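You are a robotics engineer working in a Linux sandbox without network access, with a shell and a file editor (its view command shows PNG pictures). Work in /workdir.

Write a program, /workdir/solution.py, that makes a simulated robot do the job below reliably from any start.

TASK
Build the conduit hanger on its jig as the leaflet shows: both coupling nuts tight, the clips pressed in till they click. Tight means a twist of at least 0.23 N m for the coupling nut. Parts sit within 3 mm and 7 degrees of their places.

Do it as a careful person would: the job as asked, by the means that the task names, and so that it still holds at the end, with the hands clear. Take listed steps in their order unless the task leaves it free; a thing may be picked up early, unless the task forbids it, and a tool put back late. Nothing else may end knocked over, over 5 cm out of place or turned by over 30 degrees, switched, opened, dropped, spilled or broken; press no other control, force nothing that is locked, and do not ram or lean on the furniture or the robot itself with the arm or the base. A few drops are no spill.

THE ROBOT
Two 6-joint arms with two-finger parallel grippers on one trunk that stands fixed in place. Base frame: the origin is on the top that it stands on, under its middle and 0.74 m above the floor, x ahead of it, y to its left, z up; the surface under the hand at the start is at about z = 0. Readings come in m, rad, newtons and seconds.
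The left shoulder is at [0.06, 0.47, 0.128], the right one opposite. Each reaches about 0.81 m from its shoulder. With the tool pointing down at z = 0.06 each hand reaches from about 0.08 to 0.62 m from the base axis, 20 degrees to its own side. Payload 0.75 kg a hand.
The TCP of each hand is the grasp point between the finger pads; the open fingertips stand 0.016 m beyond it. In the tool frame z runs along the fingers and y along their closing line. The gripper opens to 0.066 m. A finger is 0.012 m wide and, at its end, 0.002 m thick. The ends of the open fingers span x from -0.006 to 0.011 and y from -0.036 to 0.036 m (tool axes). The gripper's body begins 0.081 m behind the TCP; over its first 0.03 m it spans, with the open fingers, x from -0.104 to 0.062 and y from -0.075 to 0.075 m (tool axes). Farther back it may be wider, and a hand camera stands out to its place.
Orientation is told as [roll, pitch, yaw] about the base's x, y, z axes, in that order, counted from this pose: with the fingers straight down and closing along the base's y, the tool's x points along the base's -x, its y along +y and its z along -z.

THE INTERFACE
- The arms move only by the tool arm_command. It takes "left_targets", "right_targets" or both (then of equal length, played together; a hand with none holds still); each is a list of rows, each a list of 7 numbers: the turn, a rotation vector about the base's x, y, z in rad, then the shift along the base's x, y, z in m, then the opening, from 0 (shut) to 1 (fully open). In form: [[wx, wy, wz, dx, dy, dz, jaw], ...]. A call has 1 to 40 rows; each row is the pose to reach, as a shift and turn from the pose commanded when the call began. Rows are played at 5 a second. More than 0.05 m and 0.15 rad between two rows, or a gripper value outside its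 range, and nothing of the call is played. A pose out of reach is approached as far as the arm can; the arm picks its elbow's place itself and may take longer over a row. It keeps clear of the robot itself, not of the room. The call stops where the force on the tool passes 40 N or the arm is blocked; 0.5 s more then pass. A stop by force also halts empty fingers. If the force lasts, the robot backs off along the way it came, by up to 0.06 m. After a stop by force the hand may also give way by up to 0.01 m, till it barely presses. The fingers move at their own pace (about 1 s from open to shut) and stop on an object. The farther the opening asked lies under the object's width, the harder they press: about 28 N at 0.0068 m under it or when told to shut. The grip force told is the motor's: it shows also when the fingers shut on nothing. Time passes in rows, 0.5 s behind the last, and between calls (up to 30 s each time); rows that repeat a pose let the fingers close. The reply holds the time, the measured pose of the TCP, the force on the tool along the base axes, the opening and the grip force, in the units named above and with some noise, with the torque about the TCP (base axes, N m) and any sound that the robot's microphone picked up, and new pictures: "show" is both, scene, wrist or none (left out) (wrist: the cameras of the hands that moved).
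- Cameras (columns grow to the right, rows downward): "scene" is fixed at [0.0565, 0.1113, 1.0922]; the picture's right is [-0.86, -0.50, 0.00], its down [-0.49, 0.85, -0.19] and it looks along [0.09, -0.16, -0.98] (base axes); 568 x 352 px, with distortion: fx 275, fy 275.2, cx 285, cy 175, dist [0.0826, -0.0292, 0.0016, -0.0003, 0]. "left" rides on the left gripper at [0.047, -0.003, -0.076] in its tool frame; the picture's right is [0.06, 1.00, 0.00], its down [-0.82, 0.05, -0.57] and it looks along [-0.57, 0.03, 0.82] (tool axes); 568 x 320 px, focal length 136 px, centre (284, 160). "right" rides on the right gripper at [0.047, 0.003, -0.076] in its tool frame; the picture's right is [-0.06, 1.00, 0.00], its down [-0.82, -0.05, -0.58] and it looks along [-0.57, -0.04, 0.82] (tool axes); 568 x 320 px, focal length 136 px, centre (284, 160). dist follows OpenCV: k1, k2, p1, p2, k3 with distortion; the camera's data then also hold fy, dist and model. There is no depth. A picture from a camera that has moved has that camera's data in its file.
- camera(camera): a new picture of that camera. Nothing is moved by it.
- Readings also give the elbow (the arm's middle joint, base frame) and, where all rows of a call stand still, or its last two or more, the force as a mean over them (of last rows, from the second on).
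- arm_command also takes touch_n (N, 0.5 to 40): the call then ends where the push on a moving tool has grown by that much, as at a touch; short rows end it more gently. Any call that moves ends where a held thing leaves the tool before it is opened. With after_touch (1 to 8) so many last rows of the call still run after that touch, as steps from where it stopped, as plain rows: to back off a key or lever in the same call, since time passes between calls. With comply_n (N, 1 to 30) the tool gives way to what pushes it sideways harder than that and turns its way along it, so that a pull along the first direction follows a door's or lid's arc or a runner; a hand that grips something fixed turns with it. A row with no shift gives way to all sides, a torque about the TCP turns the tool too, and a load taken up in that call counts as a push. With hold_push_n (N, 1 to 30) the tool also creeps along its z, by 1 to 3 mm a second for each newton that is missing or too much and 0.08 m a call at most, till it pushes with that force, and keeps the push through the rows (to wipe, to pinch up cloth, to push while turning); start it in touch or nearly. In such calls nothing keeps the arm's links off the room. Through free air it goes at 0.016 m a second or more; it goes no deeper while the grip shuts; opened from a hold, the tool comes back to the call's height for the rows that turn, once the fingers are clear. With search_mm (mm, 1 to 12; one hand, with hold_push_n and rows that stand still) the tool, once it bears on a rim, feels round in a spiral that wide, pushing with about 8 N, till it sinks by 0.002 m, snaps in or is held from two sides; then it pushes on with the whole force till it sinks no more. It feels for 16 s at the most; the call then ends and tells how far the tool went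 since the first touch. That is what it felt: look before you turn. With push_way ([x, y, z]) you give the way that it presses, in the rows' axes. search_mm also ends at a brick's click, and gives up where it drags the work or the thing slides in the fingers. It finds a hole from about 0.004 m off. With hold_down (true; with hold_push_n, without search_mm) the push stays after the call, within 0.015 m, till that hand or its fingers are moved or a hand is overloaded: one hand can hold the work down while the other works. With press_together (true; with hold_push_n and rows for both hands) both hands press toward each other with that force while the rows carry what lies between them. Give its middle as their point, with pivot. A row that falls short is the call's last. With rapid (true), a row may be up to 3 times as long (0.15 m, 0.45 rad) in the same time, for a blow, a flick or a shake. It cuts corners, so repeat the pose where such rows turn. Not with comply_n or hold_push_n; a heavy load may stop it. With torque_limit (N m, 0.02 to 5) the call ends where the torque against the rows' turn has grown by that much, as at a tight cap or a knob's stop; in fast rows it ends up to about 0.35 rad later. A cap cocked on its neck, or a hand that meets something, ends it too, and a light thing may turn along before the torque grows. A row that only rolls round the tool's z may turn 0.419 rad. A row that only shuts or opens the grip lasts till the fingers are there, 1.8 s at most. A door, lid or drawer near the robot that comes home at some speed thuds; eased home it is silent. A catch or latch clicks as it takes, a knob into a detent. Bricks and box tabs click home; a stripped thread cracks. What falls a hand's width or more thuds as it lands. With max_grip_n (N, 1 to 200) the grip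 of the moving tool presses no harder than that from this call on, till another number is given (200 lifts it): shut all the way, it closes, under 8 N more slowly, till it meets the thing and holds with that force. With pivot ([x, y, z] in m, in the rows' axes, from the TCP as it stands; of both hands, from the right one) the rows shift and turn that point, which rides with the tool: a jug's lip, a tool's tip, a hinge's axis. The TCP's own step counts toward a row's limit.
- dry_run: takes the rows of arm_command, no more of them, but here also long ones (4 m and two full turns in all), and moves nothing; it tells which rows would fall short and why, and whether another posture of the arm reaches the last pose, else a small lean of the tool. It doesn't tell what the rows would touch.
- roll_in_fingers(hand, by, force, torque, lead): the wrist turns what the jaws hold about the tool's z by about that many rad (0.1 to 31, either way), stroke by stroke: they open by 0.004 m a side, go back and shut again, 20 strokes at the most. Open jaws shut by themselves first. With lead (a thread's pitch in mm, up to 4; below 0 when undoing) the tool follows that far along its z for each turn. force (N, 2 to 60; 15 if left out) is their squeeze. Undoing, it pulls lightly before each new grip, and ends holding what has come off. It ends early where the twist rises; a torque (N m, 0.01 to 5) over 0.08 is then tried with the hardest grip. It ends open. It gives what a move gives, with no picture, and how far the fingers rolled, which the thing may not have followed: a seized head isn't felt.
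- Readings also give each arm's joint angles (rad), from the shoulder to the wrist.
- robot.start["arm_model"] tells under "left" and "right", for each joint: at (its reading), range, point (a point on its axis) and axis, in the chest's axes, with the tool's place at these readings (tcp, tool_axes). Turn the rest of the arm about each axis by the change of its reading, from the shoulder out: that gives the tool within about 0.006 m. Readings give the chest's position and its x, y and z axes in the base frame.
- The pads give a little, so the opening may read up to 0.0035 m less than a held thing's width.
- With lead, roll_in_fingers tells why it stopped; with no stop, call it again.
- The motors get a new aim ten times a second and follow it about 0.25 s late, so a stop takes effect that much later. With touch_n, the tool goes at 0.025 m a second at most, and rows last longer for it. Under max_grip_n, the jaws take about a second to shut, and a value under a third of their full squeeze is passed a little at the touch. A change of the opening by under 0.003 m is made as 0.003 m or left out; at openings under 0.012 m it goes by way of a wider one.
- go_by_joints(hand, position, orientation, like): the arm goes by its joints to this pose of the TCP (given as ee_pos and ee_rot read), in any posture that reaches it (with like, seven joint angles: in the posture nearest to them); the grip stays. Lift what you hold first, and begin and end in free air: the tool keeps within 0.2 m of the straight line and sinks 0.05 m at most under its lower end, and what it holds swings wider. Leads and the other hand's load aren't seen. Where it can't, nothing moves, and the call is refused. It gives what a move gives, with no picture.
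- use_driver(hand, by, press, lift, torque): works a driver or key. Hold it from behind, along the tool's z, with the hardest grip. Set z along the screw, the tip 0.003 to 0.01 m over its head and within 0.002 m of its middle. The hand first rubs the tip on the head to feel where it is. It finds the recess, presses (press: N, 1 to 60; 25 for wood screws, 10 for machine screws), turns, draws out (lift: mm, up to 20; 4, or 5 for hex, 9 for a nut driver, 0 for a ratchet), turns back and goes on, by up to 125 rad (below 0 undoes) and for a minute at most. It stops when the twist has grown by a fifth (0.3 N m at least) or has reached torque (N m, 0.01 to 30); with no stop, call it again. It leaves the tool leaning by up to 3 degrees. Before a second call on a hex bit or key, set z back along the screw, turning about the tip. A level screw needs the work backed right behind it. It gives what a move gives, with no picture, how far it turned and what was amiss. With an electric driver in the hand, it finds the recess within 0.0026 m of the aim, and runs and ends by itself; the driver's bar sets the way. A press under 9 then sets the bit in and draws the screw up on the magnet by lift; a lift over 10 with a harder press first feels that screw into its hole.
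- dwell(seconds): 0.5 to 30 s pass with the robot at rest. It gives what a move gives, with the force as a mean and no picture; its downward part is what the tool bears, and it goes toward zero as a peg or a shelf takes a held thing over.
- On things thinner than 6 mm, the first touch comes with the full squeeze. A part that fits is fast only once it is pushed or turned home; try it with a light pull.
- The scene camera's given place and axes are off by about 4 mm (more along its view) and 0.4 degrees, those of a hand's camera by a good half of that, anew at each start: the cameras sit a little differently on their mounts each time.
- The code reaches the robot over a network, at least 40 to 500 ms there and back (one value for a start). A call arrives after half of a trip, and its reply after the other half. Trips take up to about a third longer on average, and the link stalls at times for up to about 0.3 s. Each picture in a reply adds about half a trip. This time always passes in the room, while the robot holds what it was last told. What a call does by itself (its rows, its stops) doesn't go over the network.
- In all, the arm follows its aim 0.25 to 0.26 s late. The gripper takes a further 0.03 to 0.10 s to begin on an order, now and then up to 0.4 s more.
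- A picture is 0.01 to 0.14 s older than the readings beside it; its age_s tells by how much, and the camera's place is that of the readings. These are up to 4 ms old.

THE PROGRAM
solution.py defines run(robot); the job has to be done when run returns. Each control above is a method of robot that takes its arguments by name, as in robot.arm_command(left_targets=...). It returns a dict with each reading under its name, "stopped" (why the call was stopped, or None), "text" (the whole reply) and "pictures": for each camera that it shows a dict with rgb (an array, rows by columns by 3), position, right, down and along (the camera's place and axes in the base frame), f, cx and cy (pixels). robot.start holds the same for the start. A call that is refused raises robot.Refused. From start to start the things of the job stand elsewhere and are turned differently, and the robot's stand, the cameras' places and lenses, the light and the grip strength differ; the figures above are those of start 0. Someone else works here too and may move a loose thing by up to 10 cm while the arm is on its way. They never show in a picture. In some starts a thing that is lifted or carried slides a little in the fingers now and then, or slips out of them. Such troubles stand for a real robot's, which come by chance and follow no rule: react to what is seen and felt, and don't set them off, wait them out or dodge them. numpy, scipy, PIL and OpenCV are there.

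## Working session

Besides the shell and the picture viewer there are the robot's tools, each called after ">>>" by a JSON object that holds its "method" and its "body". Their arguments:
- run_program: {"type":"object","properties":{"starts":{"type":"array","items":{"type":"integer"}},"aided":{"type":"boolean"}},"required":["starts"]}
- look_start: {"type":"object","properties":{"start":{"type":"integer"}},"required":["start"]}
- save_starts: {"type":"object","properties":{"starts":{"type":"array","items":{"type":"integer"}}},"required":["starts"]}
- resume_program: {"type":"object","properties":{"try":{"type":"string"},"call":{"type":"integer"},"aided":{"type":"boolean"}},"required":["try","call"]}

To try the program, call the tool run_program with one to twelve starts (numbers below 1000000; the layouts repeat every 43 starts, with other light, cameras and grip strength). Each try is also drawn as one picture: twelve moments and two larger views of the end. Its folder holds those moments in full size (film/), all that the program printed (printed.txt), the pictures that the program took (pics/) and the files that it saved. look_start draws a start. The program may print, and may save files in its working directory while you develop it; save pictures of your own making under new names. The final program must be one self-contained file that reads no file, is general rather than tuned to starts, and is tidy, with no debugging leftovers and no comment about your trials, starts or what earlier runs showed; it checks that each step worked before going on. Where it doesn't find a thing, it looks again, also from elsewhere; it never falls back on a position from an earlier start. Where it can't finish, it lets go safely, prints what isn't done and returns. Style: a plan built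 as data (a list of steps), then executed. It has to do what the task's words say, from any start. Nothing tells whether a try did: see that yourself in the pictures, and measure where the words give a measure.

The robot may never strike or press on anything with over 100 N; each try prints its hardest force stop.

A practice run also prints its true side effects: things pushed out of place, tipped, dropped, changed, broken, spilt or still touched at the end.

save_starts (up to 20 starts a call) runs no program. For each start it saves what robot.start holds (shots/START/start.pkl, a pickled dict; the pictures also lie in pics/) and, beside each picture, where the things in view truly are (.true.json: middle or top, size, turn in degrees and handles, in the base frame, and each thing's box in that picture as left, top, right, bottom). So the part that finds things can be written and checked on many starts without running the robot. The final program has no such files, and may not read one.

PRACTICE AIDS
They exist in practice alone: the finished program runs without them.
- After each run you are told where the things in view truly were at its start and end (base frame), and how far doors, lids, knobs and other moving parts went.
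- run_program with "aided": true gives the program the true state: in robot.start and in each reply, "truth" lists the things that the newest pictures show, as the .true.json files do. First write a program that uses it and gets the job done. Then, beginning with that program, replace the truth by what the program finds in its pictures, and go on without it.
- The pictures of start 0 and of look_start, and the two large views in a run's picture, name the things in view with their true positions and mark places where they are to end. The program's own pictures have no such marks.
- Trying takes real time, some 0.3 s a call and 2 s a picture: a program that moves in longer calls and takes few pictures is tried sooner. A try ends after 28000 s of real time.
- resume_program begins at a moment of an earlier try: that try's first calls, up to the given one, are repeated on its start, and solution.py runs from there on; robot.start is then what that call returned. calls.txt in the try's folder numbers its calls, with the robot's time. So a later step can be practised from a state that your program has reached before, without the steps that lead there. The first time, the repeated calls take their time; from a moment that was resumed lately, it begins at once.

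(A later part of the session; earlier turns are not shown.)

```bash
cd /workdir; cat src/h_survey.py
```

```text
# ---------------------------------------------------------------- surveying the table

SURVEY_VIEWS = [(0.22, 0.15, 35), (0.2, 0.15, 12), (0.25, 0.15, 0), (0.33, 0.15, -6), (0.37, 0.15, -22),
                (0.4, 0.42, -22), (0.35, 0.42, -4), (0.25, 0.42, 0), (0.22, 0.38, 18), (0.22, 0.34, 42)]
SURVEY_SHIFTS = [(0, 0, 0.19), (-0.02, -0.09, 0.17), (-0.04, 0.06, 0.22)]
POCKETS = [(POCKET, shift(x)) for x in (-HALF_SPAN, HALF_SPAN)]
SEARCHES = [(['strut'], (300, 41)), (['saddle washer'], (42, 42)), (['square washer'], (38, 38)),
            (['small clip'], (30, 30)), (['large clip'], (36, 36)), (['bolt', 'coupling nut'], (16, 16))]


def mosaic(pictures, paint, height):
    """Blends one image from each picture onto a level plane over the map, trusting near and steep views most."""
    plane = np.array([[0, CELL, MAP_CORNER[0]], [CELL, 0, MAP_CORNER[1]], [0, 0, height], [0, 0, 1]])
    total, weights = 0, 5.0
    for picture in pictures:
        lens = np.array([[picture.focal, 0, picture.middle[0]], [0, picture.focal, picture.middle[1]], [0, 0, 1]])
        layers = np.dstack([paint(picture) * picture.free, picture.free]).astype(np.float32)
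        layers = cv2.warpPerspective(layers, lens @ inverse(picture.pose)[:3] @ plane, MAP_SHAPE[::-1],
                                     flags=cv2.INTER_LINEAR | cv2.WARP_INVERSE_MAP)
        eye, along = picture.pose[:3, 3].astype(np.float32), picture.pose[:3, 2].astype(np.float32)
        x, y, z = PLACES[:, :1, 0] - eye[0], PLACES[:1, :, 1] - eye[1], np.float32(height - eye[2])
        weight = (x * along[0] + y * along[1] + z * along[2] > 0) * z ** 2 / (x ** 2 + y ** 2 + z ** 2) ** 3
        total, weights = total + weight * layers[..., 0], weights + weight * layers[..., 1]
    return total / weights


def stand_out(image, inner, outer, yaws):
    """For each cell, how much more ink lies within an outline than in a rim around it, and the best yaw for that."""
    half = int(np.linalg.norm(outer, axis=1).max() * MM / CELL) + 1
    merit, turn, spectrum = np.full(MAP_SHAPE, -1.0), np.zeros(MAP_SHAPE), fft.rfft2(np.float32(image))
    for yaw in yaws:
        core, whole = (cv2.fillPoly(np.zeros((2 * half + 1,) * 2, np.float32), [np.int32(
            (outline @ rot_z(yaw)[1::-1, :2].T * MM / CELL + half).round())], 1) for outline in (inner, outer))
        kernel = fft.rfft2(core / core.sum() - (whole - core) / (whole - core).sum(), MAP_SHAPE)
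        result = np.roll(fft.irfft2(spectrum * kernel.conj(), MAP_SHAPE), (half, half), (0, 1))
        merit, turn = np.maximum(merit, result), np.where(result > merit, yaw, turn)
    return merit, turn


def best_place(merit, turn, middle, half):
    """The best of stand_out's results within a box: (merit, pose)."""
    best = np.unravel_index(np.where((abs(PLACES - middle) < half).all(2), merit, -1).argmax(), MAP_SHAPE)
    return merit[best], frame(rot_z(turn[best]), [*PLACES[best], 0])


def locate_jig(pictures):
    """The pose where the jig's two dark pockets match best: (merit, pose)."""
    patch = Patch(pictures, 'dark', [0.27, 0, TRAY_FLOOR], 0.44, 4 * MM)
    return max((patch.match(POCKETS, frame(rot_z(yaw), [0.27, 0, 0]), 0.26) for yaw in np.radians(np.arange(-180, 0, 6))),
               key=lambda guess: guess[0])


def sight_pocket(picture, pose):
    """A fit of the pocket that a camera, itself some degrees askew, shows near a pose; None if there is none."""
    middle, eye = carry(pose, [0, 0, TRAY_FLOOR]), picture.pose[:3, 3]
    reach = 0.02 + 0.15 * length(middle - eye)
    patch = Patch([picture], 'dark', middle, reach + 0.06, 2 * MM)
    if reach > 0.075 or not patch.views:
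        return None
    merit, guess = max((patch.match([(POCKET, ALONE)], pose @ frame(rot_z(turn * DEG)), reach) for turn in (0, -7, 7)),
                       key=lambda guess: guess[0])
    middle, spread = carry(guess, [0, 0, TRAY_FLOOR]), spread_of(2.5, 3, 1.5, 1.5)
    spread[3:, 3:] += np.outer(middle - eye, middle - eye) * 0.05 ** 2
    fit = Fit([picture], [(POCKET, ALONE)], guess, spread_about(spread, np.eye(3), middle, guess[:3, 3]))
    return fit if merit > 0.35 and fit.support > 0.22 and fit.count > 120 else None


def locate_leaflet(pictures):
    """The leaflet's pose, from the front edge of its white paper."""
    paper, front = mosaic(pictures, lambda picture: picture.ink('metal') / 255, 0), -LEAFLET_DEPTH / 2
    inner, outer = rectangle(100, LEAFLET_WIDTH, front + 50), rectangle(130, LEAFLET_WIDTH + 60, front + 35)
    merit, pose = best_place(*stand_out(paper, inner, outer, np.radians(np.arange(-30, 31, 1.5))), [0.65, 0], [0.2, 0.35])
    note('leaflet %.2f' % merit, pose[:2, 3] * 1e3)
    if merit < 0.15:
        raise Trouble('the leaflet was not found')
    return pose


def locate_holder(pictures):
    """A map of where the clip holder lies, from its two light rails."""
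    light = mosaic(pictures, lambda picture: picture.tints()[2].clip(-0.3, 0.2), CLUTTER_HEIGHT)
    rails = np.vstack([rectangle(200, 13, 0, -14.5)[[3, 0, 1, 2, 3]], rectangle(200, 13, 0, 14.5)[[0, 1, 2, 3, 0]]])
    merit, pose = best_place(*stand_out(light, rails, rectangle(212, 56), np.radians(np.arange(0, 180, 1.5))), [0.32, 0], [0.3, 0.55])
    note('holder %.2f' % merit, pose[:2, 3] * 1e3)
    return footprint(carry(pose, np.c_[rectangle(203, 47) * MM, np.zeros(4)])) & (merit > 0.15)


def locate_clutter(pictures):
    """A map of where outlines show that something lies, such as a holder or a tool."""
    edges = mosaic(pictures, Picture.edges, 10 * MM)
    busy = (edges > 0.02 + 2 * np.median(edges[abs(PLACES - [0.3, 0]).max(2) < 0.3])).astype(np.uint8)
    busy = cv2.morphologyEx(busy, cv2.MORPH_OPEN, np.ones((2, 2), np.uint8))
    return widened(1 - widened(busy, 14 * MM), 16 * MM) == 0


def inked_places(pictures, kind, size, barred, count):
    """The places where a blot of this kind's ink and about this size stands out most, each with a doubt."""
    height = kind.floor + 10 * MM
    ink = mosaic(pictures, lambda picture: picture.ink(kind.solid.ink) / 255, height)
    merit, _ = stand_out(ink, rectangle(*size), rectangle(size[0] + 30, size[1] + 30),
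                         np.radians(np.arange(0, 180, 180 if size[0] == size[1] else 3)))
    merit[barred | (abs(PLACES - [0.32, 0]) > [0.42, 0.66]).any(2)] = 0
    for _ in range(count):
        peak = np.unravel_index(merit.argmax(), MAP_SHAPE)
        if merit[peak] < 0.1:
            return
        blots = ndimage.label(ink > 0.5 * merit[peak])[0]
        blot = (blots == blots[peak]) & (blots > 0)
        overlong = blot.any() and length(np.ptp(PLACES[blot], axis=0)) > (1.4 * size[0] + 60) * MM
        merit[np.linalg.norm(PLACES - PLACES[peak], axis=2) < (12 + 0.7 * size[0]) * MM] = 0
        merit[blot] /= 2
        yield np.r_[PLACES[peak], height], 0.3 * overlong


def corrected(arm, pictures):
    """The pictures, placed by what is known of the arm's errors now."""
    for picture in pictures:
        picture.pose = arm.camera_at(picture.q, arm.errors)
    return pictures


def best_views(pictures, place, count=3):
    """The pictures that show a place largest."""
    def size(picture):
        around = place + spread_over((-0.015, 0.015, 3), (-0.015, 0.015, 3), (0, 0, 1))
        return picture.shows(picture.project(around)).mean() / length(picture.pose[:3, 3] - place)
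    return sorted(pictures, key=size)[-count:]


class Surveyor(Looker):
    """Finds the jig, the arms' reading errors, the leaflet and the parts."""

    def sweep(self, arm, moved):
        """Pictures from high over this arm's half of the table."""
        pictures, arm.opening = [], FULL_GAP
        for x, y, pitch in SURVEY_VIEWS:
            try:
                self.travel(arm, tool_pose([x + moved[0], (y + moved[1]) * SIDE[arm.side], moved[2]], 0, pitch * DEG),
                            rest=2, show='wrist')
                pictures.append(arm.picture())
            except Trouble as trouble:
                print('A survey view was left out: %s.' % trouble)
        return pictures

    def take_in(self, calibration, arm, pictures):
        """Extend the calibration by the pockets that these pictures show."""
        for picture, (_, offset) in itertools.product(pictures, POCKETS):
            fit = sight_pocket(picture, calibration.jig @ offset)
            if fit:
                calibration.add(arm, picture, fit, offset)
                note('%.2f/%.0f' % (fit.support, 1e3 * length(step_to(fit.pose, calibration.jig @ offset)[3:])), end=' ')
        calibration.solve()
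        self.bench.jig = calibration.jig

    def close_views(self, arm, count=8):
        """Yields close pictures of the pockets, taken in postures as unlike as can be."""
        views, relief = [], Relief(self.bench)
        for _, pose in self.bench.pockets():
            tools, eyes = viewpoints(carry(pose, [0, 0, TRAY_FLOOR]))
            cost = posture_cost(arm, tools, FULL_GAP) + relief.cost(shift(z=-70 * MM) @ tools, FULL_GAP)
            views += list(tools[(cost < 1.6) & (np.linalg.norm(eyes, axis=1) < 0.19)])
        q, chosen, apart = arm.joints(np.reshape(views, (-1, 4, 4))), [], np.full(len(views), np.inf)
        for _ in range(min(count, len(views))):
            chosen.append(apart.argmax())
            apart = np.minimum(apart, np.linalg.norm((q - q[chosen[-1]]) * [2, 2, 2, 1, 1.5, 0.6], axis=1))
        for index in sorted(chosen, key=lambda index: q[index, 5]):
            with contextlib.suppress(Trouble):
                self.travel(arm, views[index], rest=2, show='wrist')
                yield arm.picture()

    def polish(self, calibration, views):
        """Calibrate anew from fits of the whole jig, and check that the result explains enough of them."""
        calibration.sightings = []
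        for arm, pictures in views.items():
            for picture in corrected(arm, pictures):
                fit = Fit([picture], POCKETS, calibration.jig, 12 * posture_spread(picture, calibration.jig[:3, 3]))
                if fit.support > 0.2 and fit.count > 120:
                    calibration.add(arm, picture, fit, ALONE)
                    note('%.2f' % fit.support, end=' ')
        calibration.solve()
        self.bench.jig = calibration.jig
        note('\ncalibration', np.linalg.norm(calibration.misses(calibration.values), axis=1), calibration.jig[:2, 3] * 1e3, *[arm.errors[:6] * 1e3 for arm in self.arms])
        if min(map(calibration.agreeing, self.arms)) < 4:
            raise Trouble('an arm saw too little of the jig')

    def get_bearings(self, moved):
        """Calibrate both arms on the jig and place the leaflet; returns the survey's pictures."""
        def place_leaflet():
            pictures = [picture for arm in self.arms for picture in corrected(arm, sweeps[arm])]
            self.bench.stand_leaflet(locate_leaflet(pictures))
            return pictures
        self.bench = Bench()
        for arm in self.arms:
            arm.errors = np.zeros(len(ERROR_DOUBT))
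        sweeps = {arm: self.sweep(arm, moved) for arm in self.arms}
        views = {arm: sweeps[arm][:5] for arm in self.arms}
        merit, rough = max(map(locate_jig, views.values()), key=lambda guess: guess[0])
        if merit < 0.2:
            raise Trouble('the jig was not found')
        calibration = Calibration(self.arms, rough)
        for arm in self.arms:
            self.take_in(calibration, arm, views[arm])
        place_leaflet()
        for arm in self.arms[::-1]:
            for picture in self.close_views(arm):
                views[arm].append(picture)
                self.take_in(calibration, arm, [picture])
        self.polish(calibration, views)
        return place_leaflet()

    def spot_parts(self, pictures):
        """Add to the bench those parts, not yet accounted for, that the pictures show."""
        for names, size in SEARCHES:
            wanted, kinds = sum(map(self.bench.missing, names)), [KINDS[name] for name in names]
            if not wanted:
                continue
            views = [picture.without(self.bench.known_things(kinds[0].solid.ink)) for picture in pictures]
            finds = []
            for place, doubt in inked_places(views, kinds[0], size, self.bench.misleading, wanted + 3 * len(kinds) - 1):
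                floors = self.bench.floors(place, [kinds[0].floor])
                likeness, part = recognise(best_views(views, place), kinds, place, 12 * MM, self.bench, floors)
                finds.append((likeness - doubt, part))
                note(' spot', part.kind.name, '%.2f %.2f' % (likeness, doubt), part.middle * 1e3)
            for likeness, part in sorted(finds, key=lambda find: -find[0]):
                apart = all(length(part.middle - other.middle) > 14 * MM for other in self.bench.parts)
                if likeness > LEAST_LIKENESS and apart and self.bench.missing(part.kind.name):
                    self.bench.parts.append(part)

    def survey(self):
        for arm in self.arms:
            arm.anchor()
        for moved in SURVEY_SHIFTS:
            try:
                pictures = self.get_bearings(moved)
                break
            except Trouble as trouble:
                print('Surveying again: %s.' % trouble)
        else:
            raise Trouble('the work place could not be made out')
        self.spot_parts(pictures)
        views = [picture.without(self.bench.known_things() + self.bench.board()) for picture in pictures]
        self.bench.holder = locate_holder(views)
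        self.bench.clutter = locate_clutter(views) | self.bench.holder
        for part in self.bench.parts:
            if part.bottom > 10 * MM:
                self.bench.mind_ground(part)
        note(pictures=pictures, looker=self)

    def look_around(self, place):
        """Look for missing parts from three sides of a place."""
        arm, pictures = None, []
        for _ in range(3):
            arm, picture = self.look_at(place, pictures, arm, nearest=0.23)
            pictures.append(picture)
        self.spot_parts(pictures)

    def search(self, name):
        """Look for a missing part all over the table; if that fails, look afresh for all loose parts."""
        for attempt, moved in enumerate(SURVEY_SHIFTS[::-1]):
            pictures = [picture for arm in self.arms for picture in self.sweep(arm, moved)]
            if attempt:
                self.bench.parts = [part for part in self.bench.parts if part.fitted]
                self.bench.misleading[:] = False
            self.spot_parts(pictures)
            if any(part.kind.name == name and not part.fitted for part in self.bench.parts):
                return
        raise Trouble('no %s can be found' % name)
```

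```bash
cd /workdir; cat src/i_handling.py src/j_fitting.py
```

```text
# ---------------------------------------------------------------- picking up and putting down

FIRM_GRASP = np.diag(np.r_[np.array([0.7, 2, 0.7]) * DEG, np.array([1.3, 0.4, 1.3]) * MM] ** 2)
SLIPPED_GRASP = np.diag(np.r_[np.array([2.5, 10, 5]) * DEG, np.array([4, 0.6, 4]) * MM] ** 2)
PADS = np.array([PAD_MIDDLE, 0, TIP - 5 * MM])
FLOORS = [0.0, 8 * MM, 16 * MM]


def soundest(fits):
    """Of fits with ever wider doubts, the first, unless a later one is clearly better."""
    margin = 0.9 / np.sqrt(fits[0].count + 10)
    return fits[np.argmax([fit.support - margin * index ** 0.3 for index, fit in enumerate(fits)])]


def look_alikes(kind):
    names = next(names for names, _ in SEARCHES if kind.name in names)
    return [kind] + [KINDS[name] for name in names if name != kind.name]


def resting_place(arm, bench):
    """A pose on the bare table in which this arm can leave the part as it holds it now; askew only if need be."""
    kind, relief = arm.held.kind, Relief(bench, arm.held)
    turns = [(rest @ twin @ inverse(arm.grasp) @ frame(rot_y(lean)), 15 * abs(lean)) for rest in kind.rests[:2]
             for twin in kind.twins for lean in np.radians([0, 15, -15, 30, -30, 45, -45])] + [(arm.pose, 12.0)]
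    tools, costs = map(np.array, zip(*[(frame(yaw @ turn[:3, :3]), cost) for turn, cost in turns if turn[2, 2] < 0.1
                                       for yaw in turns_about_z(12)]))
    spots = np.repeat(bench.free_spots(relief), len(tools), 0)
    tools, costs = np.resize(tools, (len(spots), 4, 4)), np.resize(costs, len(spots))
    corners = placed(tools @ arm.grasp, kind.solid.corners)
    tools[:, :3, 3] = np.c_[spots - corners[..., :2].mean(1), -corners[..., 2].min(1)]
    covered = relief.doubtful[cells(placed(tools @ arm.grasp, kind.skin))].max(1) > 0
    costs += (posture_cost(arm, tools, arm.gap) + posture_cost(arm, shift(z=0.03) @ tools, arm.gap) + 3 * tools[:, 2, 2]
              + relief.cost(shift(z=4 * MM) @ tools, arm.gap + SPARE_GAP).clip(0, 60) + 20 * covered
              + 3 * np.linalg.norm(tools[:, :3, 3] - arm.pose[:3, 3], axis=1))
    return tools[costs.argmin()] @ arm.grasp


class Handler(Surveyor):
    """Studies loose parts, picks them up and puts them down."""

    def identify(self, pictures, part):
        """What close pictures show at a part's last known place: (likeness, part)."""
        bench, place = self.bench, part.middle
        views = [picture.without(bench.known_things(part.kind.solid.ink)) for picture in pictures]
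        floors = bench.floors(place, [max(0.0, part.bottom), *FLOORS])
        likeness, found = recognise(views, look_alikes(part.kind), place, 14 * MM, bench, floors)
        fits = [refit(pictures, found, (0.3, 3, 1, 1.5), bench)]
        for _ in range(2):
            fits.append(refit(pictures, Part(found.kind, soundest(fits).pose), (9, 5, 1.5, 2.5), bench))
        note(' study', found.kind.name, 'rest', found.kind.tilts(found.pose).argmin(), '%.2f' % likeness, np.array([f.support * 100 for f in fits]), step_to(soundest(fits).pose, found.pose) * 1e3, Part(found.kind, soundest(fits).pose).middle * 1e3, (found.middle - place) * 1e3)
        found.pose, found.support = soundest(fits).pose, soundest(fits).support
        return likeness + found.support - fits[0].support, found

    def study(self, part):
        """Pin a loose part down from two close looks; if it is not there, look for it."""
        bench, name, place = self.bench, part.kind.name, part.middle
        pictures = self.two_looks(place)
        bench.parts.remove(part)
        likeness, found = self.identify(pictures, part)
        if likeness > LEAST_LIKENESS:
            if not bench.missing(found.kind.name):
                bench.parts = [other for other in bench.parts if other.kind is not found.kind or other.fitted]
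            part.kind, part.studied, part.support = found.kind, True, found.support
            part.rest_at(found.pose)
            bench.parts.append(part)
            if part.askew or part.bottom > 3 * MM:
                bench.mind_ground(part)
            note(tell=part)
        else:
            bench.misleading |= np.linalg.norm(PLACES - place[:2], axis=2) < 12 * MM
        if part.kind.name != name or not part.studied:
            self.look_around(place)
            raise Trouble('no %s lies where one was seen' % name)

    def go_straight(self, arm, goal, pace=12 * MM, **options):
        self.move(arm, arm.line(goal, pace=pace), **options)

    def approach(self, arm, goal, away, **options):
        """Draw back a little and come to a pose again, so that the joints' friction always acts the same way."""
        back = shift(*away * 7 * MM) @ goal
        self.move(arm, arm.line(back, pace=8 * MM) + arm.line(goal, back, pace=4 * MM), **options)

    def headroom(self, part, pose):
        """How far above a pose a part clears everything beneath it."""
        skin = carry(pose, part.kind.skin)
        return max(0.0, Relief(self.bench, part).wide[cells(skin)].max() - skin[:, 2].min())

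    def close_at(self, arm, tool):
        """Move the open fingers in to a pose and, if they get there, shut them; returns their miss in tool axes."""
        self.go_straight(arm, tool, touch_n=14)
        for allowed in np.array([1.4, 1.7, 2, 2.5]) * MM:
            if length(step_to(tool, arm.pose)[3:]) > allowed:
                note('a%.1f' % (length(step_to(tool, arm.pose)[3:]) * 1e3), end=' ')
                self.approach(arm, tool, -tool[:3, 2], touch_n=14)
        short = step_to(tool, arm.pose)[3:] @ tool[:3, :3]
        note('short', short * 1e3, 'push %.0f' % arm.push, end=' ')
        if length(short) < 4 * MM:
            arm.set_jaws(0)
        note('gap %.1f' % (arm.gap * 1e3), 'N %.0f' % arm.reply[arm.side + '_gripper_force'])
        return short

    def take(self, part, transfer):
        """Grip a part and lift it."""
        arm, tool = transfer.arm, transfer.tool
        arm.opening, part.pose, part.studied = transfer.opening, tool @ transfer.grasp, False
        self.travel(arm, tool @ shift(z=-BACK_OFF), show='wrist')
        fit = refit([arm.picture()], part, (0.3, 3, 2.5, 0.8), self.bench)
        note(' take', arm.side, 'pitch %.0f w %.0f' % (np.degrees(np.arcsin(-tool[2, 0])), transfer.width * 1e3), 'final' * int(transfer.final), '%.2f %d' % (fit.support, fit.count), step_to(fit.pose, part.pose)[2:] * 1e3, end=' ')
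        if fit.support < min(LEAST_SUPPORT * (2 if part.kind.long else 1), part.support / 2):
            raise Trouble('the %s has moved' % part.kind.name)
        part.rest_at(fit.pose)
        tool = part.pose @ inverse(transfer.grasp)
        with arm.trying(tool):
            short = self.close_at(arm, tool)
            if not (EMPTY_GAP if transfer.skewed else transfer.width - 4.5 * MM) < arm.gap < transfer.width + 2.5 * MM:
                self.back_off(arm, transfer.width)
                raise Trouble('the fingers did not close well on the %s' % part.kind.name)
        arm.held = part
        arm.grasp = arm.first_grasp = shift(*short * [1, 0, 1]) @ transfer.grasp
        self.go_straight(arm, shift(z=max(20 * MM, self.headroom(part, part.pose) + 5 * MM)) @ arm.pose, rest=1)

    def see_held(self, arm, picture, goal):
        """Find how the held part sits between the fingers; it may have slid or turned so that a goal is barred."""
        solid, others, fits = arm.held.kind.solid, self.bench.items(arm.held), []
        view = picture.without([item for item in others if item[0].ink == solid.ink and item[0].radius < 0.1])
        for grasp, doubt in ((arm.first_grasp, FIRM_GRASP), (arm.grasp, FIRM_GRASP), (arm.grasp, SLIPPED_GRASP)):
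            pose = arm.pose @ grasp
            spread = spread_about(doubt, arm.pose[:3, :3], carry(arm.pose, PADS), pose[:3, 3])
            fits.append(Fit([view], [(solid, ALONE)], pose, spread, others))
        fit = soundest(fits)
        note('  held %.2f %.2f %.2f #%d %d' % (*[f.support for f in fits], fits.index(fit), fit.count), step_to(inverse(arm.pose) @ fit.pose, arm.first_grasp) * 1e3, end=' ')
        if fit.support > LEAST_SUPPORT:
            arm.grasp = inverse(arm.pose) @ fit.pose
        tools = shift(z=4 * MM) @ [goal @ inverse(arm.grasp)]
        if length(step_to(arm.grasp, arm.first_grasp)[:3]) > 6 * DEG and np.isinf(
                posture_cost(arm, tools, arm.gap) + Relief(self.bench, arm.held).cost(tools, arm.gap)).any():
            raise Trouble('the %s has turned in the fingers' % arm.held.kind.name)
        return fit.support > LEAST_SUPPORT

    def hover(self, arm, pose, tolerance=0.6 * MM):
        """Bring the held part to a pose from above, again and again till it comes to rest near enough."""
        for attempt in range(10):
            self.approach(arm, pose @ inverse(arm.grasp), UP)
            miss = step_to(pose, arm.pose @ arm.grasp)
            aside = length(miss[3:5]) + 0.6 * min(arm.held.kind.reach, HALF_SPAN) * abs(miss[2])
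            note('h%.1f' % (1e3 * aside), end=' ')
            if aside < tolerance + 0.1 * MM * attempt and abs(miss[5]) < 2.5 * MM:
                break

    def lower(self, arm, pose, firmness=6.0, deepest=6 * MM):
        """Feel the held part down toward a pose; returns how far above that it came to bear."""
        def height():
            return (arm.pose @ arm.grasp)[2, 3] - pose[2, 3]
        free, first = arm.push, height()
        aimed = first
        while aimed > -deepest and arm.push - free < firmness:
            step = 7 * MM if 10 * MM < aimed < first - 11 * MM else 2.5 * MM
            self.heed(arm, arm.sink(step))
            aimed -= step
        note('lower %.1f aimed %.1f push %.0f>%.0f' % (height() * 1e3, aimed * 1e3, free, arm.push), step_to(arm.pose @ arm.grasp, pose)[2:5] * 1e3)
        return height()

    def back_off(self, arm, width):
        """Open the fingers around something this wide and draw them away."""
        arm.relax()
        arm.set_jaws(width + SPARE_GAP)
        self.go_straight(arm, arm.pose @ shift(z=-BACK_OFF), show='wrist', learn=False)

    def let_go(self, arm, pose):
        """Release the held part at a pose, and take a picture of it."""
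        arm.held.pose, arm.held = pose, None
        self.back_off(arm, arm.gap)
        return arm.picture()

    def put_down(self, arm, pose=None):
        """Leave the held part on the table: at a planned pose if nothing is in the way there, else wherever it suits."""
        part, planned = arm.held, pose is not None
        part.pose = pose = pose if planned else resting_place(arm, self.bench)
        self.travel(arm, shift(z=20 * MM) @ pose @ inverse(arm.grasp), show='wrist')
        seen = self.see_held(arm, arm.picture(), pose)
        with arm.trying(pose @ inverse(arm.grasp)):
            self.hover(arm, shift(z=(5 if seen else 20) * MM) @ pose, 3 * MM)
            if self.lower(arm, pose, 5.0, (3 if seen else 15) * MM) > 4 * MM and planned and seen:
                self.bench.mind_ground(part)
                self.go_straight(arm, shift(z=20 * MM) @ arm.pose, learn=False)
                raise Trouble('something lies where the %s was to be put down' % part.kind.name)
        fit = refit([self.let_go(arm, pose)], part, (0.3, 4, 2, 0.5), self.bench)
        note('  left %.2f' % fit.support, step_to(fit.pose, pose)[2:] * 1e3)
        part.studied, part.support = fit.support > 0.3 and not part.askew, fit.support
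        part.rest_at(fit.pose if part.studied else pose)
        note(tell=part)

    def plan_transfer(self, part, goals, aside):
        """The best next pick and place among those whose grip the arm can really get to."""
        for _ in range(12):
            transfer = next_transfer(self.arms, self.bench, part, goals, aside)
            arm, tool = transfer.arm, transfer.tool
            arm.opening = transfer.opening
            if self.can_go(arm, tool @ shift(z=-BACK_OFF), tool, shift(z=20 * MM) @ tool):
                return transfer
            note('(no reach)', end=' ')
            arm.shunned.append(tool)
        raise Trouble('no hand gets to the %s' % part.kind.name)

    def fetch(self, part, goals, aside=False):
        """Regrip a part till a hand holds it as its place needs, or just move it aside; returns the last transfer."""
        for _ in range(5):
            if not part.studied:
                self.study(part)
            transfer = self.plan_transfer(part, goals, aside)
            self.take(part, transfer)
            if not transfer.final:
                self.put_down(transfer.arm, transfer.target)
            if transfer.final or aside:
                return transfer
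        raise Trouble('the %s did not come to lie as planned' % part.kind.name)

    def empty_hands(self):
        """Set down what a hand still holds, and look for what has slipped out of it."""
        for arm in self.arms:
            if arm.held and arm.gap > EMPTY_GAP:
                self.put_down(arm)
            elif arm.held:
                self.bench.parts.remove(arm.held)
                arm.held = None
                self.look_around(arm.pose[:3, 3] * [1, 1, 0])


# ---------------------------------------------------------------- fitting the parts

FLAT, NUT_WIDTH = np.pi / 3, 17 * MM
RUN_DOWN = (25.0, 63.0)
TIGHT, TWIST_AIM = 0.23, 0.36
HARDEST_PRESS = 35.0


def dithered(pose, kind, attempt):
    """Poses that spiral out from this one, and turn a little to and fro."""
    angle, radius = 2.4 * attempt, 0.6 * MM * np.sqrt(attempt)
    turn = (0, 1, -1)[attempt % 3] * kind.yaw_doubt * np.sqrt(attempt)
    return nudged(pose, np.r_[0, 0, turn, radius * np.cos(angle), radius * np.sin(angle), 0])


def in_place(kind, pose, goal):
    """Whether a part's pose is as good as its goal."""
    misses = np.array([step_to(pose @ twin, goal) for twin in kind.twins])
    return ((np.linalg.norm(misses[:, 3:5], axis=1) < 3.5 * MM) & (abs(misses[:, 5]) < 3 * MM)
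            & (np.linalg.norm(misses[:, :3], axis=1) < min(7 * DEG, 3 * MM / kind.reach))).any()


def yaw_of(tool):
    return np.arctan2(-tool[1, 0], -tool[0, 0])


class Fitter(Handler):
    """Brings a held part to its seat on the jig and fastens it there."""

    def sight_seat(self, arm, target, doubt):
        """Where a picture shows the held part's seat, going by what is on the jig near it."""
        bench, part, picture = self.bench, arm.held, arm.picture()
        if not self.see_held(arm, picture, target):
            raise Trouble('the %s sits oddly in the fingers' % part.kind.name)
        near, others = [], [(part.kind.solid, arm.pose @ arm.grasp)]
        for solid, pose in bench.pockets() + bench.fitted():
            if length((pose - target)[:2, 3]) < max(solid.radius, part.kind.reach):
                near.append((solid, inverse(target) @ pose))
            else:
                others.append((solid, pose))
        spread = posture_spread(picture, target[:3, 3]) * doubt * (3 if part.kind.long else 1)
        fit = Fit([picture], near, target, spread, others)
        note('seat %.2f %d' % (fit.support, fit.count), step_to(fit.pose, target)[2:] * 1e3)
        return fit.pose if fit.support > LEAST_SUPPORT else target

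    def seat(self, arm, target, entry):
        """Lower the held part to a pose, trying round about where it catches; returns that pose as seen."""
        part = arm.held
        self.travel(arm, shift(z=max(self.headroom(part, target), entry) + 12 * MM) @ target @ inverse(arm.grasp), show='wrist')
        seen = self.sight_seat(arm, target, 3)
        for attempt in range(10):
            self.go_straight(arm, shift(z=entry + 6 * MM) @ seen @ inverse(arm.grasp), 6 * MM, show='wrist')
            seen = self.sight_seat(arm, target, 3 + attempt)
            if part.kind.threaded and not self.in_line(arm):
                raise Trouble('the nut is not in line with the wrist')
            aimed = dithered(seen, part.kind, 0 if part.kind.threaded else attempt)
            self.hover(arm, shift(z=entry + 3 * MM) @ aimed)
            height = self.lower(arm, aimed, 6 + 0.5 * attempt)
            if height < -4.5 * MM:
                raise Trouble('the %s met nothing at its seat' % part.kind.name)
            aside = length(step_to(arm.pose @ arm.grasp, seen)[3:5])
            if height < 3.5 * MM and not (part.kind.threaded and aside > (1.3 + 0.1 * attempt) * MM):
                return seen
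        raise Trouble('the %s would not go in' % part.kind.name)

    def sits(self, part, pictures):
        """Whether pictures show a part at the pose that it is meant to have."""
        fits = [refit(pictures, part, doubts, self.bench) for doubts in ((0.5, 2, 1, 0.7), (4, 5, 2.5, 3))]
        fit = soundest(fits)
        note('  sits %.2f %.2f %d' % (fits[0].support, fits[1].support, fit.count), step_to(fit.pose, part.pose) * 1e3)
        return fit.support > 1.5 * LEAST_SUPPORT and in_place(part.kind, fit.pose, part.pose)

    def press_home(self, arm):
        """Push the held clip down ever harder till it clicks; returns whether it did."""
        for _ in range(16):
            if arm.clicked or length(arm.reply[arm.side + '_wrist_force']) > HARDEST_PRESS:
                break
            moved = arm.sink(2 * MM)
            note('%.0f' % arm.push, end=' ')
            self.heed(arm, moved or arm.clicked)
        note('click' * arm.clicked)
        return arm.clicked

    def roll_range(self, arm, place):
        """The widest span of the wrist's roll that is free with the fingers down over a place."""
        tool, rolls = tool_pose(place), np.linspace(-2.65, 2.65, 54)
        tools = np.array([tool @ frame(rot_z(roll - arm.joints(tool)[5])) for roll in rolls])
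        free = np.isfinite(posture_cost(arm, tools, 30 * MM) + Relief(self.bench, arm.held).cost(tools, 30 * MM))
        runs = ndimage.label(free)[0]
        span = rolls[runs == np.bincount(runs, free).argmax()]
        if not free.any() or np.ptp(span) < 2 * FLAT:
            raise Trouble('the wrist has no room to turn the nut')
        return span[0], span[-1]

    @staticmethod
    def in_line(arm):
        middle = carry(arm.grasp, arm.held.kind.solid.centre)
        return length(middle[:2]) < 2.8 * MM and length(arm.grasp[:2, 2]) < 5 * DEG

    def regrip_nut(self, arm, seat, roll, flats=None, offset=0.0):
        """Let go of the nut and grip it anew on its flats, with the wrist's roll near a reading.

        The flats are given as a yaw of the tool that suits them. With an offset the nut lies deeper in the pads.
        """
        flats = yaw_of(arm.pose) if flats is None else flats
        flats -= FLAT * np.trunc((roll - arm.q[5]) / FLAT + 0.1 * np.sign(roll - arm.q[5]))
        tool = tool_pose(seat[:3, 3] + UP * NUT_GRIP, flats) @ shift(-offset)
        nut = frame(rot_z(flats - np.pi / 2), seat[:3, 3])
        arm.grasp = inverse(tool) @ nut
        arm.relax()
        arm.set_jaws(30 * MM)
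        for _ in range(3):
            try:
                if not arm.anchored:
                    self.go_straight(arm, shift(z=30 * MM) @ arm.pose, learn=False)
                    arm.anchor()
                self.heed(arm, arm.roll(arm.joints(tool)[5] - arm.q[5], 0.39))
                self.hover(arm, nut, (0.7 if offset else 1.2) * MM)
                break
            except Trouble as trouble:
                print('Taking hold of the nut again: %s.' % trouble)
        arm.set_jaws(0)
        note('g%.1f' % (arm.gap * 1e3), end=' ')
        if abs(arm.gap - NUT_WIDTH) > 3.5 * MM:
            raise Trouble('the nut came off the bolt')

    def turn_nut(self, arm, seat, span, angle):
        """Turn the held nut stroke by stroke by an angle, or till it resists: (how far it went, its running twist)."""
        first, last = span if angle > 0 else span[::-1]
        turned, twists = 0.0, []
        while True:
            before = arm.q[5]
            stroke = min(angle - turned, FLAT * np.trunc((last - before) / FLAT + 0.1 * np.sign(angle)), key=abs)
            free = arm.roll(stroke, 0.3, torque_limit=0.15 if angle > 0 else 0.5)
            turned += arm.q[5] - before
            note('[%.1f %.2f %.0f]' % (turned, arm.twist, arm.push), end=' ')
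            if not free or abs(angle - turned) < 0.1:
                return turned, np.median(twists or [0.05])
            twists.append(arm.twist)
            self.regrip_nut(arm, seat, first)
            self.heed(arm, arm.sink(1.5 * MM))

    def twist_nut(self, arm, aim):
        """Twist the held nut in small steps up to a torque or till the fingers give: (torque borne, its flats)."""
        twists, narrowest, flats = [0.0], arm.gap, yaw_of(arm.pose)
        while len(twists) < 40 and min(twists[-2:]) < aim and arm.gap < narrowest + 0.9 * MM and arm.roll(0.035, 0.1):
            twists.append(arm.twist)
            if arm.gap < narrowest + 0.2 * MM:
                narrowest, flats = min(narrowest, arm.gap), yaw_of(arm.pose) + 0.06
            note('%.2f/%.1f' % (arm.twist, arm.gap * 1e3), end=' ')
        note()
        return np.convolve(twists, [0.5, 0.5]).max(), flats

    def screw_tight(self, arm, seat, span):
        """Run the held nut down the bolt and tighten it; returns the twist that it bore."""
        turned, friction = self.turn_nut(arm, seat, span, RUN_DOWN[1])
        note()
        if not RUN_DOWN[0] < turned < RUN_DOWN[1] - 0.2:
            self.regrip_nut(arm, seat, span[1])
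            self.turn_nut(arm, seat, span, -turned - 2 * np.pi)
            self.go_straight(arm, shift(z=25 * MM) @ arm.pose)
            raise Trouble('the nut did not run down its thread')
        twists, flats = [], None
        for offset in np.array([2.5, 3.2, 1.8, 2.5, 3.2, 1.2]) * MM:
            self.regrip_nut(arm, seat, span[0] + 0.4 * np.ptp(span), flats, offset)
            twist, flats = self.twist_nut(arm, friction + TWIST_AIM)
            twists.append(twist - friction)
            if max(twists) > TIGHT + 0.11 - 0.02 * len(twists):
                break
        return max(twists)
```

```bash
cd /workdir; cat src/k_job.py; cat note.py; cat rec.py
```

```text
# ---------------------------------------------------------------- the job

# A step names a part and its seat, in mm: the place along the jig, the height, how far short of that the lowering
# ends, and how far above there the part first meets its neighbours. Last comes the method that fits it.
Step = collections.namedtuple('Step', 'part along height short entry method')

PLAN = [
    Step('bolt', -125, 18.0, 0.0, 6.4, 'lay'),
    Step('bolt', 125, 18.0, 0.0, 6.4, 'lay'),
    Step('square washer', -125, 24.4, 2.7, 39.0, 'lay'),
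    Step('square washer', 125, 24.4, 2.7, 39.0, 'lay'),
    Step('strut', 0, 30.4, 0.0, 16.6, 'lay'),
    Step('saddle washer', -125, 40.8, 0.0, 14.6, 'lay'),
    Step('saddle washer', 125, 40.8, 0.0, 14.6, 'lay'),
    Step('coupling nut', -125, 56.8, 8.2, 1.0, 'screw'),
    Step('coupling nut', 125, 56.8, 8.2, 1.0, 'screw'),
    Step('small clip', -75, 43.4, 0.5, 7.5, 'press'),
    Step('large clip', -25, 43.4, 0.5, 7.5, 'press'),
    Step('large clip', 25, 43.4, 0.5, 7.5, 'press'),
    Step('small clip', 75, 43.4, 0.5, 7.5, 'press'),
]
MOST_TRIES = 17


def describe(step):
    return 'the %s at %+d mm' % (step.part, step.along)


class Builder(Fitter):
    """Works through the plan, and tries a step again where it did not work."""

    def __init__(self, robot):
        super().__init__(robot)
        self.done, self.doubts = {}, []

    def goal(self, step):
        return self.bench.jig @ shift(step.along * MM, 0, step.height * MM)

    def goals(self, step):
        """The poses to which a step's part may be lowered; a nut may come at any turn."""
        turns = (0, 20, 40) if KINDS[step.part].threaded else (0,)
        return [self.goal(step) @ frame(rot_z(turn * DEG), UP * step.short * MM) for turn in turns]

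    def loose(self, name=None):
        return [part for part in self.bench.parts if not part.fitted and name in (None, part.kind.name)]

    def move_aside(self, part):
        self.fetch(part, self.goals(next(step for step in PLAN if step.part == part.kind.name)), aside=True)

    def grip_cost(self, part, others):
        """How hard a part is to pick up among these others."""
        bench = copy.copy(self.bench)
        bench.parts = others
        return first_grips(self.arms, part, Relief(bench, part)).costs.min()

    def make_room(self):
        """Move those parts aside that the growing hanger would keep the hands from."""
        for part in self.loose():
            last = max(index for index, step in enumerate(PLAN) if step.part == part.kind.name)
            hanger = [Part(KINDS[step.part], self.goal(step)) for step in PLAN[:last]]
            note(part.kind.name[:3], '%.1f %.1f' % (self.grip_cost(part, self.bench.parts), self.grip_cost(part, hanger)), end='; ')
            if part in self.bench.parts and self.grip_cost(part, hanger) > self.grip_cost(part, self.bench.parts) + 3:
                try:
                    self.move_aside(part)
                except Trouble as trouble:
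                    print('A %s was not moved aside: %s.' % (part.kind.name, trouble))
                    self.empty_hands()

    def choose(self, step):
        """The loose part to use for a step, closely studied."""
        if not self.loose(step.part):
            self.search(step.part)
        part = min(self.loose(step.part), key=lambda part: length(part.middle - self.goal(step)[:3, 3]) + 0.1 * part.tries)
        part.tries += 1
        if not part.studied:
            self.study(part)
        return part

    def unblock(self, part):
        """If a loose neighbour keeps the hands from a part, move it aside."""
        if np.isinf(self.grip_cost(part, self.bench.parts)):
            for other in self.loose():
                rest = [each for each in self.bench.parts if each is not other]
                if not part.lies_on(other) and np.isfinite(self.grip_cost(part, rest)):
                    part.studied = False
                    self.move_aside(other)
                    return

    def inspect(self):
        """Look at the uppermost parts that lie unfastened on the jig, and undo the steps of any that are displaced."""
        for step, part in list(self.done.items()):
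            covered = any(later.height > step.height and abs(later.along - step.along) * MM < max(part.kind.reach, other.kind.reach)
                          for later, other in self.done.items())
            if step.method == 'lay' and not covered and not self.sits(part, self.two_looks(part.middle)):
                print('Displaced: %s.' % describe(step))
                part.fitted = part.studied = False
                del self.done[step]

    def lay(self, arm, step, target):
        return shift(z=-step.short * MM) @ self.seat(arm, target, step.entry * MM)

    def screw(self, arm, step, target):
        span = self.roll_range(arm, target[:3, 3] + UP * NUT_GRIP)
        turn = arm.joints(target @ inverse(arm.grasp))[5] - span[0]
        seat = self.lay(arm, step, nudged(target, np.r_[0, 0, turn, 0, 0, 0]))
        twist = self.screw_tight(arm, seat, span)
        print('The twist on %s came to %.2f N m.' % (describe(step), twist))
        if twist < TIGHT:
            self.doubts.append('%s may not be tight' % describe(step))
        return frame(rot_z(yaw_of(arm.pose) - np.pi / 2), seat[:3, 3])

    def press(self, arm, step, target):
        arm.clicked = False
        seat = self.lay(arm, step, target)
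        if not self.press_home(arm):
            arm.relax()
            self.go_straight(arm, shift(z=20 * MM) @ arm.pose, learn=False)
            raise Trouble('it did not click')
        return seat

    def fit(self, part, step):
        """Fetch a part, fit it, let go and check how it sits."""
        self.unblock(part)
        transfer = self.fetch(part, self.goals(step))
        arm = transfer.arm
        picture = self.let_go(arm, getattr(self, step.method)(arm, step, transfer.target))
        if not arm.anchored:
            arm.anchor()
        note(tell=part)
        if step.method == 'lay' and not self.sits(part, [picture, self.look_at(part.middle, [picture], arm)[1]]):
            raise Trouble('it does not sit in its place')

    def carry_out(self, step):
        part, goal = self.choose(step), self.goal(step)
        if step.method != 'lay' or not in_place(part.kind, part.pose, goal):
            self.fit(part, step)
        part.pose = frame(rot_z(yaw_of(part.pose)), goal[:3, 3]) if part.kind.threaded else goal
        part.fitted, self.done[step] = True, part

    def build(self):
        self.survey()
        self.make_room()
        tries = collections.Counter()
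        while len(self.done) < len(PLAN):
            step = next(step for step in PLAN if step not in self.done)
            note(step=step, builder=self)
            tries[step] += 1
            if tries[step] > MOST_TRIES:
                raise Trouble('%s did not work out' % describe(step))
            try:
                self.empty_hands()
                if tries[step] % 3 == 0:
                    self.inspect()
                else:
                    self.carry_out(step)
            except (Trouble, ValueError) as trouble:
                note(trace=trouble)
                print('Trouble with %s: %s.' % (describe(step), trouble))

    def withdraw(self):
        """Leave the hands empty and clear of the work."""
        for arm in self.arms:
            for _ in range(4):
                try:
                    if arm.held and arm.gap > EMPTY_GAP:
                        self.put_down(arm)
                    self.travel(arm, PARKING[arm.side])
                    break
                except Trouble as trouble:
                    print('Trouble withdrawing the %s arm: %s.' % (arm.side, trouble))


def run(robot):
    builder = Builder(robot)
    try:
        builder.build()
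    except Trouble as trouble:
        print('Giving up: %s.' % trouble)
    builder.withdraw()
    left = [describe(step) for step in PLAN if step not in builder.done] + builder.doubts
    print('Not done: %s.' % '; '.join(left) if left else 'The hanger is built.')


import builtins as _bi, traceback as _tb, pickle as _pk, time as _tm, os as _os
np.set_printoptions(linewidth=250, formatter={'float': lambda x: '%.1f' % x if abs(x) < 10 else '%.0f' % x})
_NAMES = {'hex bolt': 'bolt', 'slotted strut': 'strut', 'small conduit clip': 'small clip', 'large conduit clip': 'large clip'}
_G = {}
def print(*a, flush=None, **k):
    with open('notes.txt', 'a') as f: _bi.print(*a, file=f, **k)
    if a and str(a[0]).startswith(('The hanger', 'Not done', 'Giving', 'end call')): _bi.print(str(a[0])[:100])
def _state(b):
    return _pk.dumps(([{k: v for k, v in a.__dict__.items() if k not in ('robot', 'reply', 'held')} | {'held': b.bench.parts.index(a.held) if a.held else None} for a in b.arms], b.bench.jig, b.bench.leaflet, np.packbits([b.bench.clutter, b.bench.holder]), [{**p.__dict__, 'kind': p.kind.name} for p in b.bench.parts], {PLAN.index(s): b.bench.parts.index(p) for s, p in b.done.items()}))
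def _restore(robot, data):
    arms, jig, leaflet, clutter, parts, done = _pk.loads(data); h = Builder.__new__(Builder); h.robot = robot; h.bench = b = Bench(); h.arms = []; h.doubts = []
    b.jig = jig; b.stand_leaflet(leaflet); cl = np.unpackbits(clutter).reshape(-1, *MAP_SHAPE) > 0; b.clutter = cl[0]; b.holder = cl[1] if len(cl) > 1 else b.holder
    for d in parts: p = Part(KINDS[d['kind']], d['pose']); p.__dict__.update({**d, 'kind': p.kind}); b.parts.append(p)
    for d in arms: a = Arm.__new__(Arm); a.__dict__ = d; a.robot = robot; a.held = None if d['held'] is None else b.parts[d['held']]; a.take(robot.start); h.arms.append(a)
    h.done = {PLAN[k]: b.parts[i] for k, i in done.items()}
    return h
def note(*a, pictures=None, looker=None, tell=None, step=None, builder=None, trace=None, **k):
    r = _G['robot']
    if trace is not None:
        if not isinstance(trace, Trouble): print(_tb.format_exc())
    elif pictures is not None:
        _pk.dump(([{k: (cv2.imencode('.png', v)[1] if k == 'rgb' else np.packbits(v) if k == 'free' else v) for k, v in p.__dict__.items() if k != 'inks'} for p in pictures], looker.bench.jig, looker.bench.leaflet), open('survey.pkl', 'wb'))
    elif tell is not None:
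        ts = [t for t in r.truth if _NAMES.get(t['name'], t['name']) == tell.kind.name]
        if ts: t = min(ts, key=lambda t: length(np.array(t['centre']) - tell.middle)); print('   truth', (np.array(t['centre']) * 1e3).round().astype(int), t['yaw'], t['tilt'], 'mine', tell.middle * 1e3)
    elif step is not None:
        open('state%d.pkl' % r.n, 'wb').write(_state(builder)); print('\n== step', PLAN.index(step), step.part, 'call', r.n, 't %.0f' % r.time, 'cpu %.0f' % _tm.process_time(), flush=True)
        if PLAN.index(step) >= _G.get('last', 99): raise SystemExit
    else: print(*a, **k)


class Recorder:
    def __init__(s, robot, n=0): s.r=robot; s.start=robot.start; s.Refused=robot.Refused; s.f=open('log.pkl','wb'); s.n=n; s.truth=[]; s.time=0; s.put('start',{},robot.start)
    def put(s,name,k,r):
        s.time=r.get('time_s',s.time)
        if r['pictures']: s.truth=r.get('truth',[])
        for l in r.get('text','').split('\n'):
            if l.startswith(('heard','stopped')): print('{#%d %s}'%(s.n,l[:150]),end=' ')
        r=dict(r); r['pictures']={c:{**p,'rgb':cv2.imencode('.png',p['rgb'],[cv2.IMWRITE_PNG_COMPRESSION,1])[1]} for c,p in r['pictures'].items()}
        _pk.dump((name,k,r),s.f); s.f.flush()
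    def __getattr__(s,name):
        def call(**k):
            s.n+=1
            try: r=getattr(s.r,name)(**k)
            except s.r.Refused as e: s.put(name,k,{'refused':str(e),'pictures':{}}); raise
            s.put(name,k,r); return r
        return call
_run=run
def run(robot):
    r=_G['robot']=Recorder(robot,_G.get('call',0))
    if 'state' in _G:
        h=_restore(r,_G['state']); h.survey=h.make_room=lambda:None; globals()['Builder']=lambda robot:h
    try: _run(r)
    except SystemExit: pass
    import resource; print('end call %d t %.0f cpu %.0f MB %d'%(r.n,r.time,_tm.process_time(),resource.getrusage(0).ru_maxrss/1024))
```

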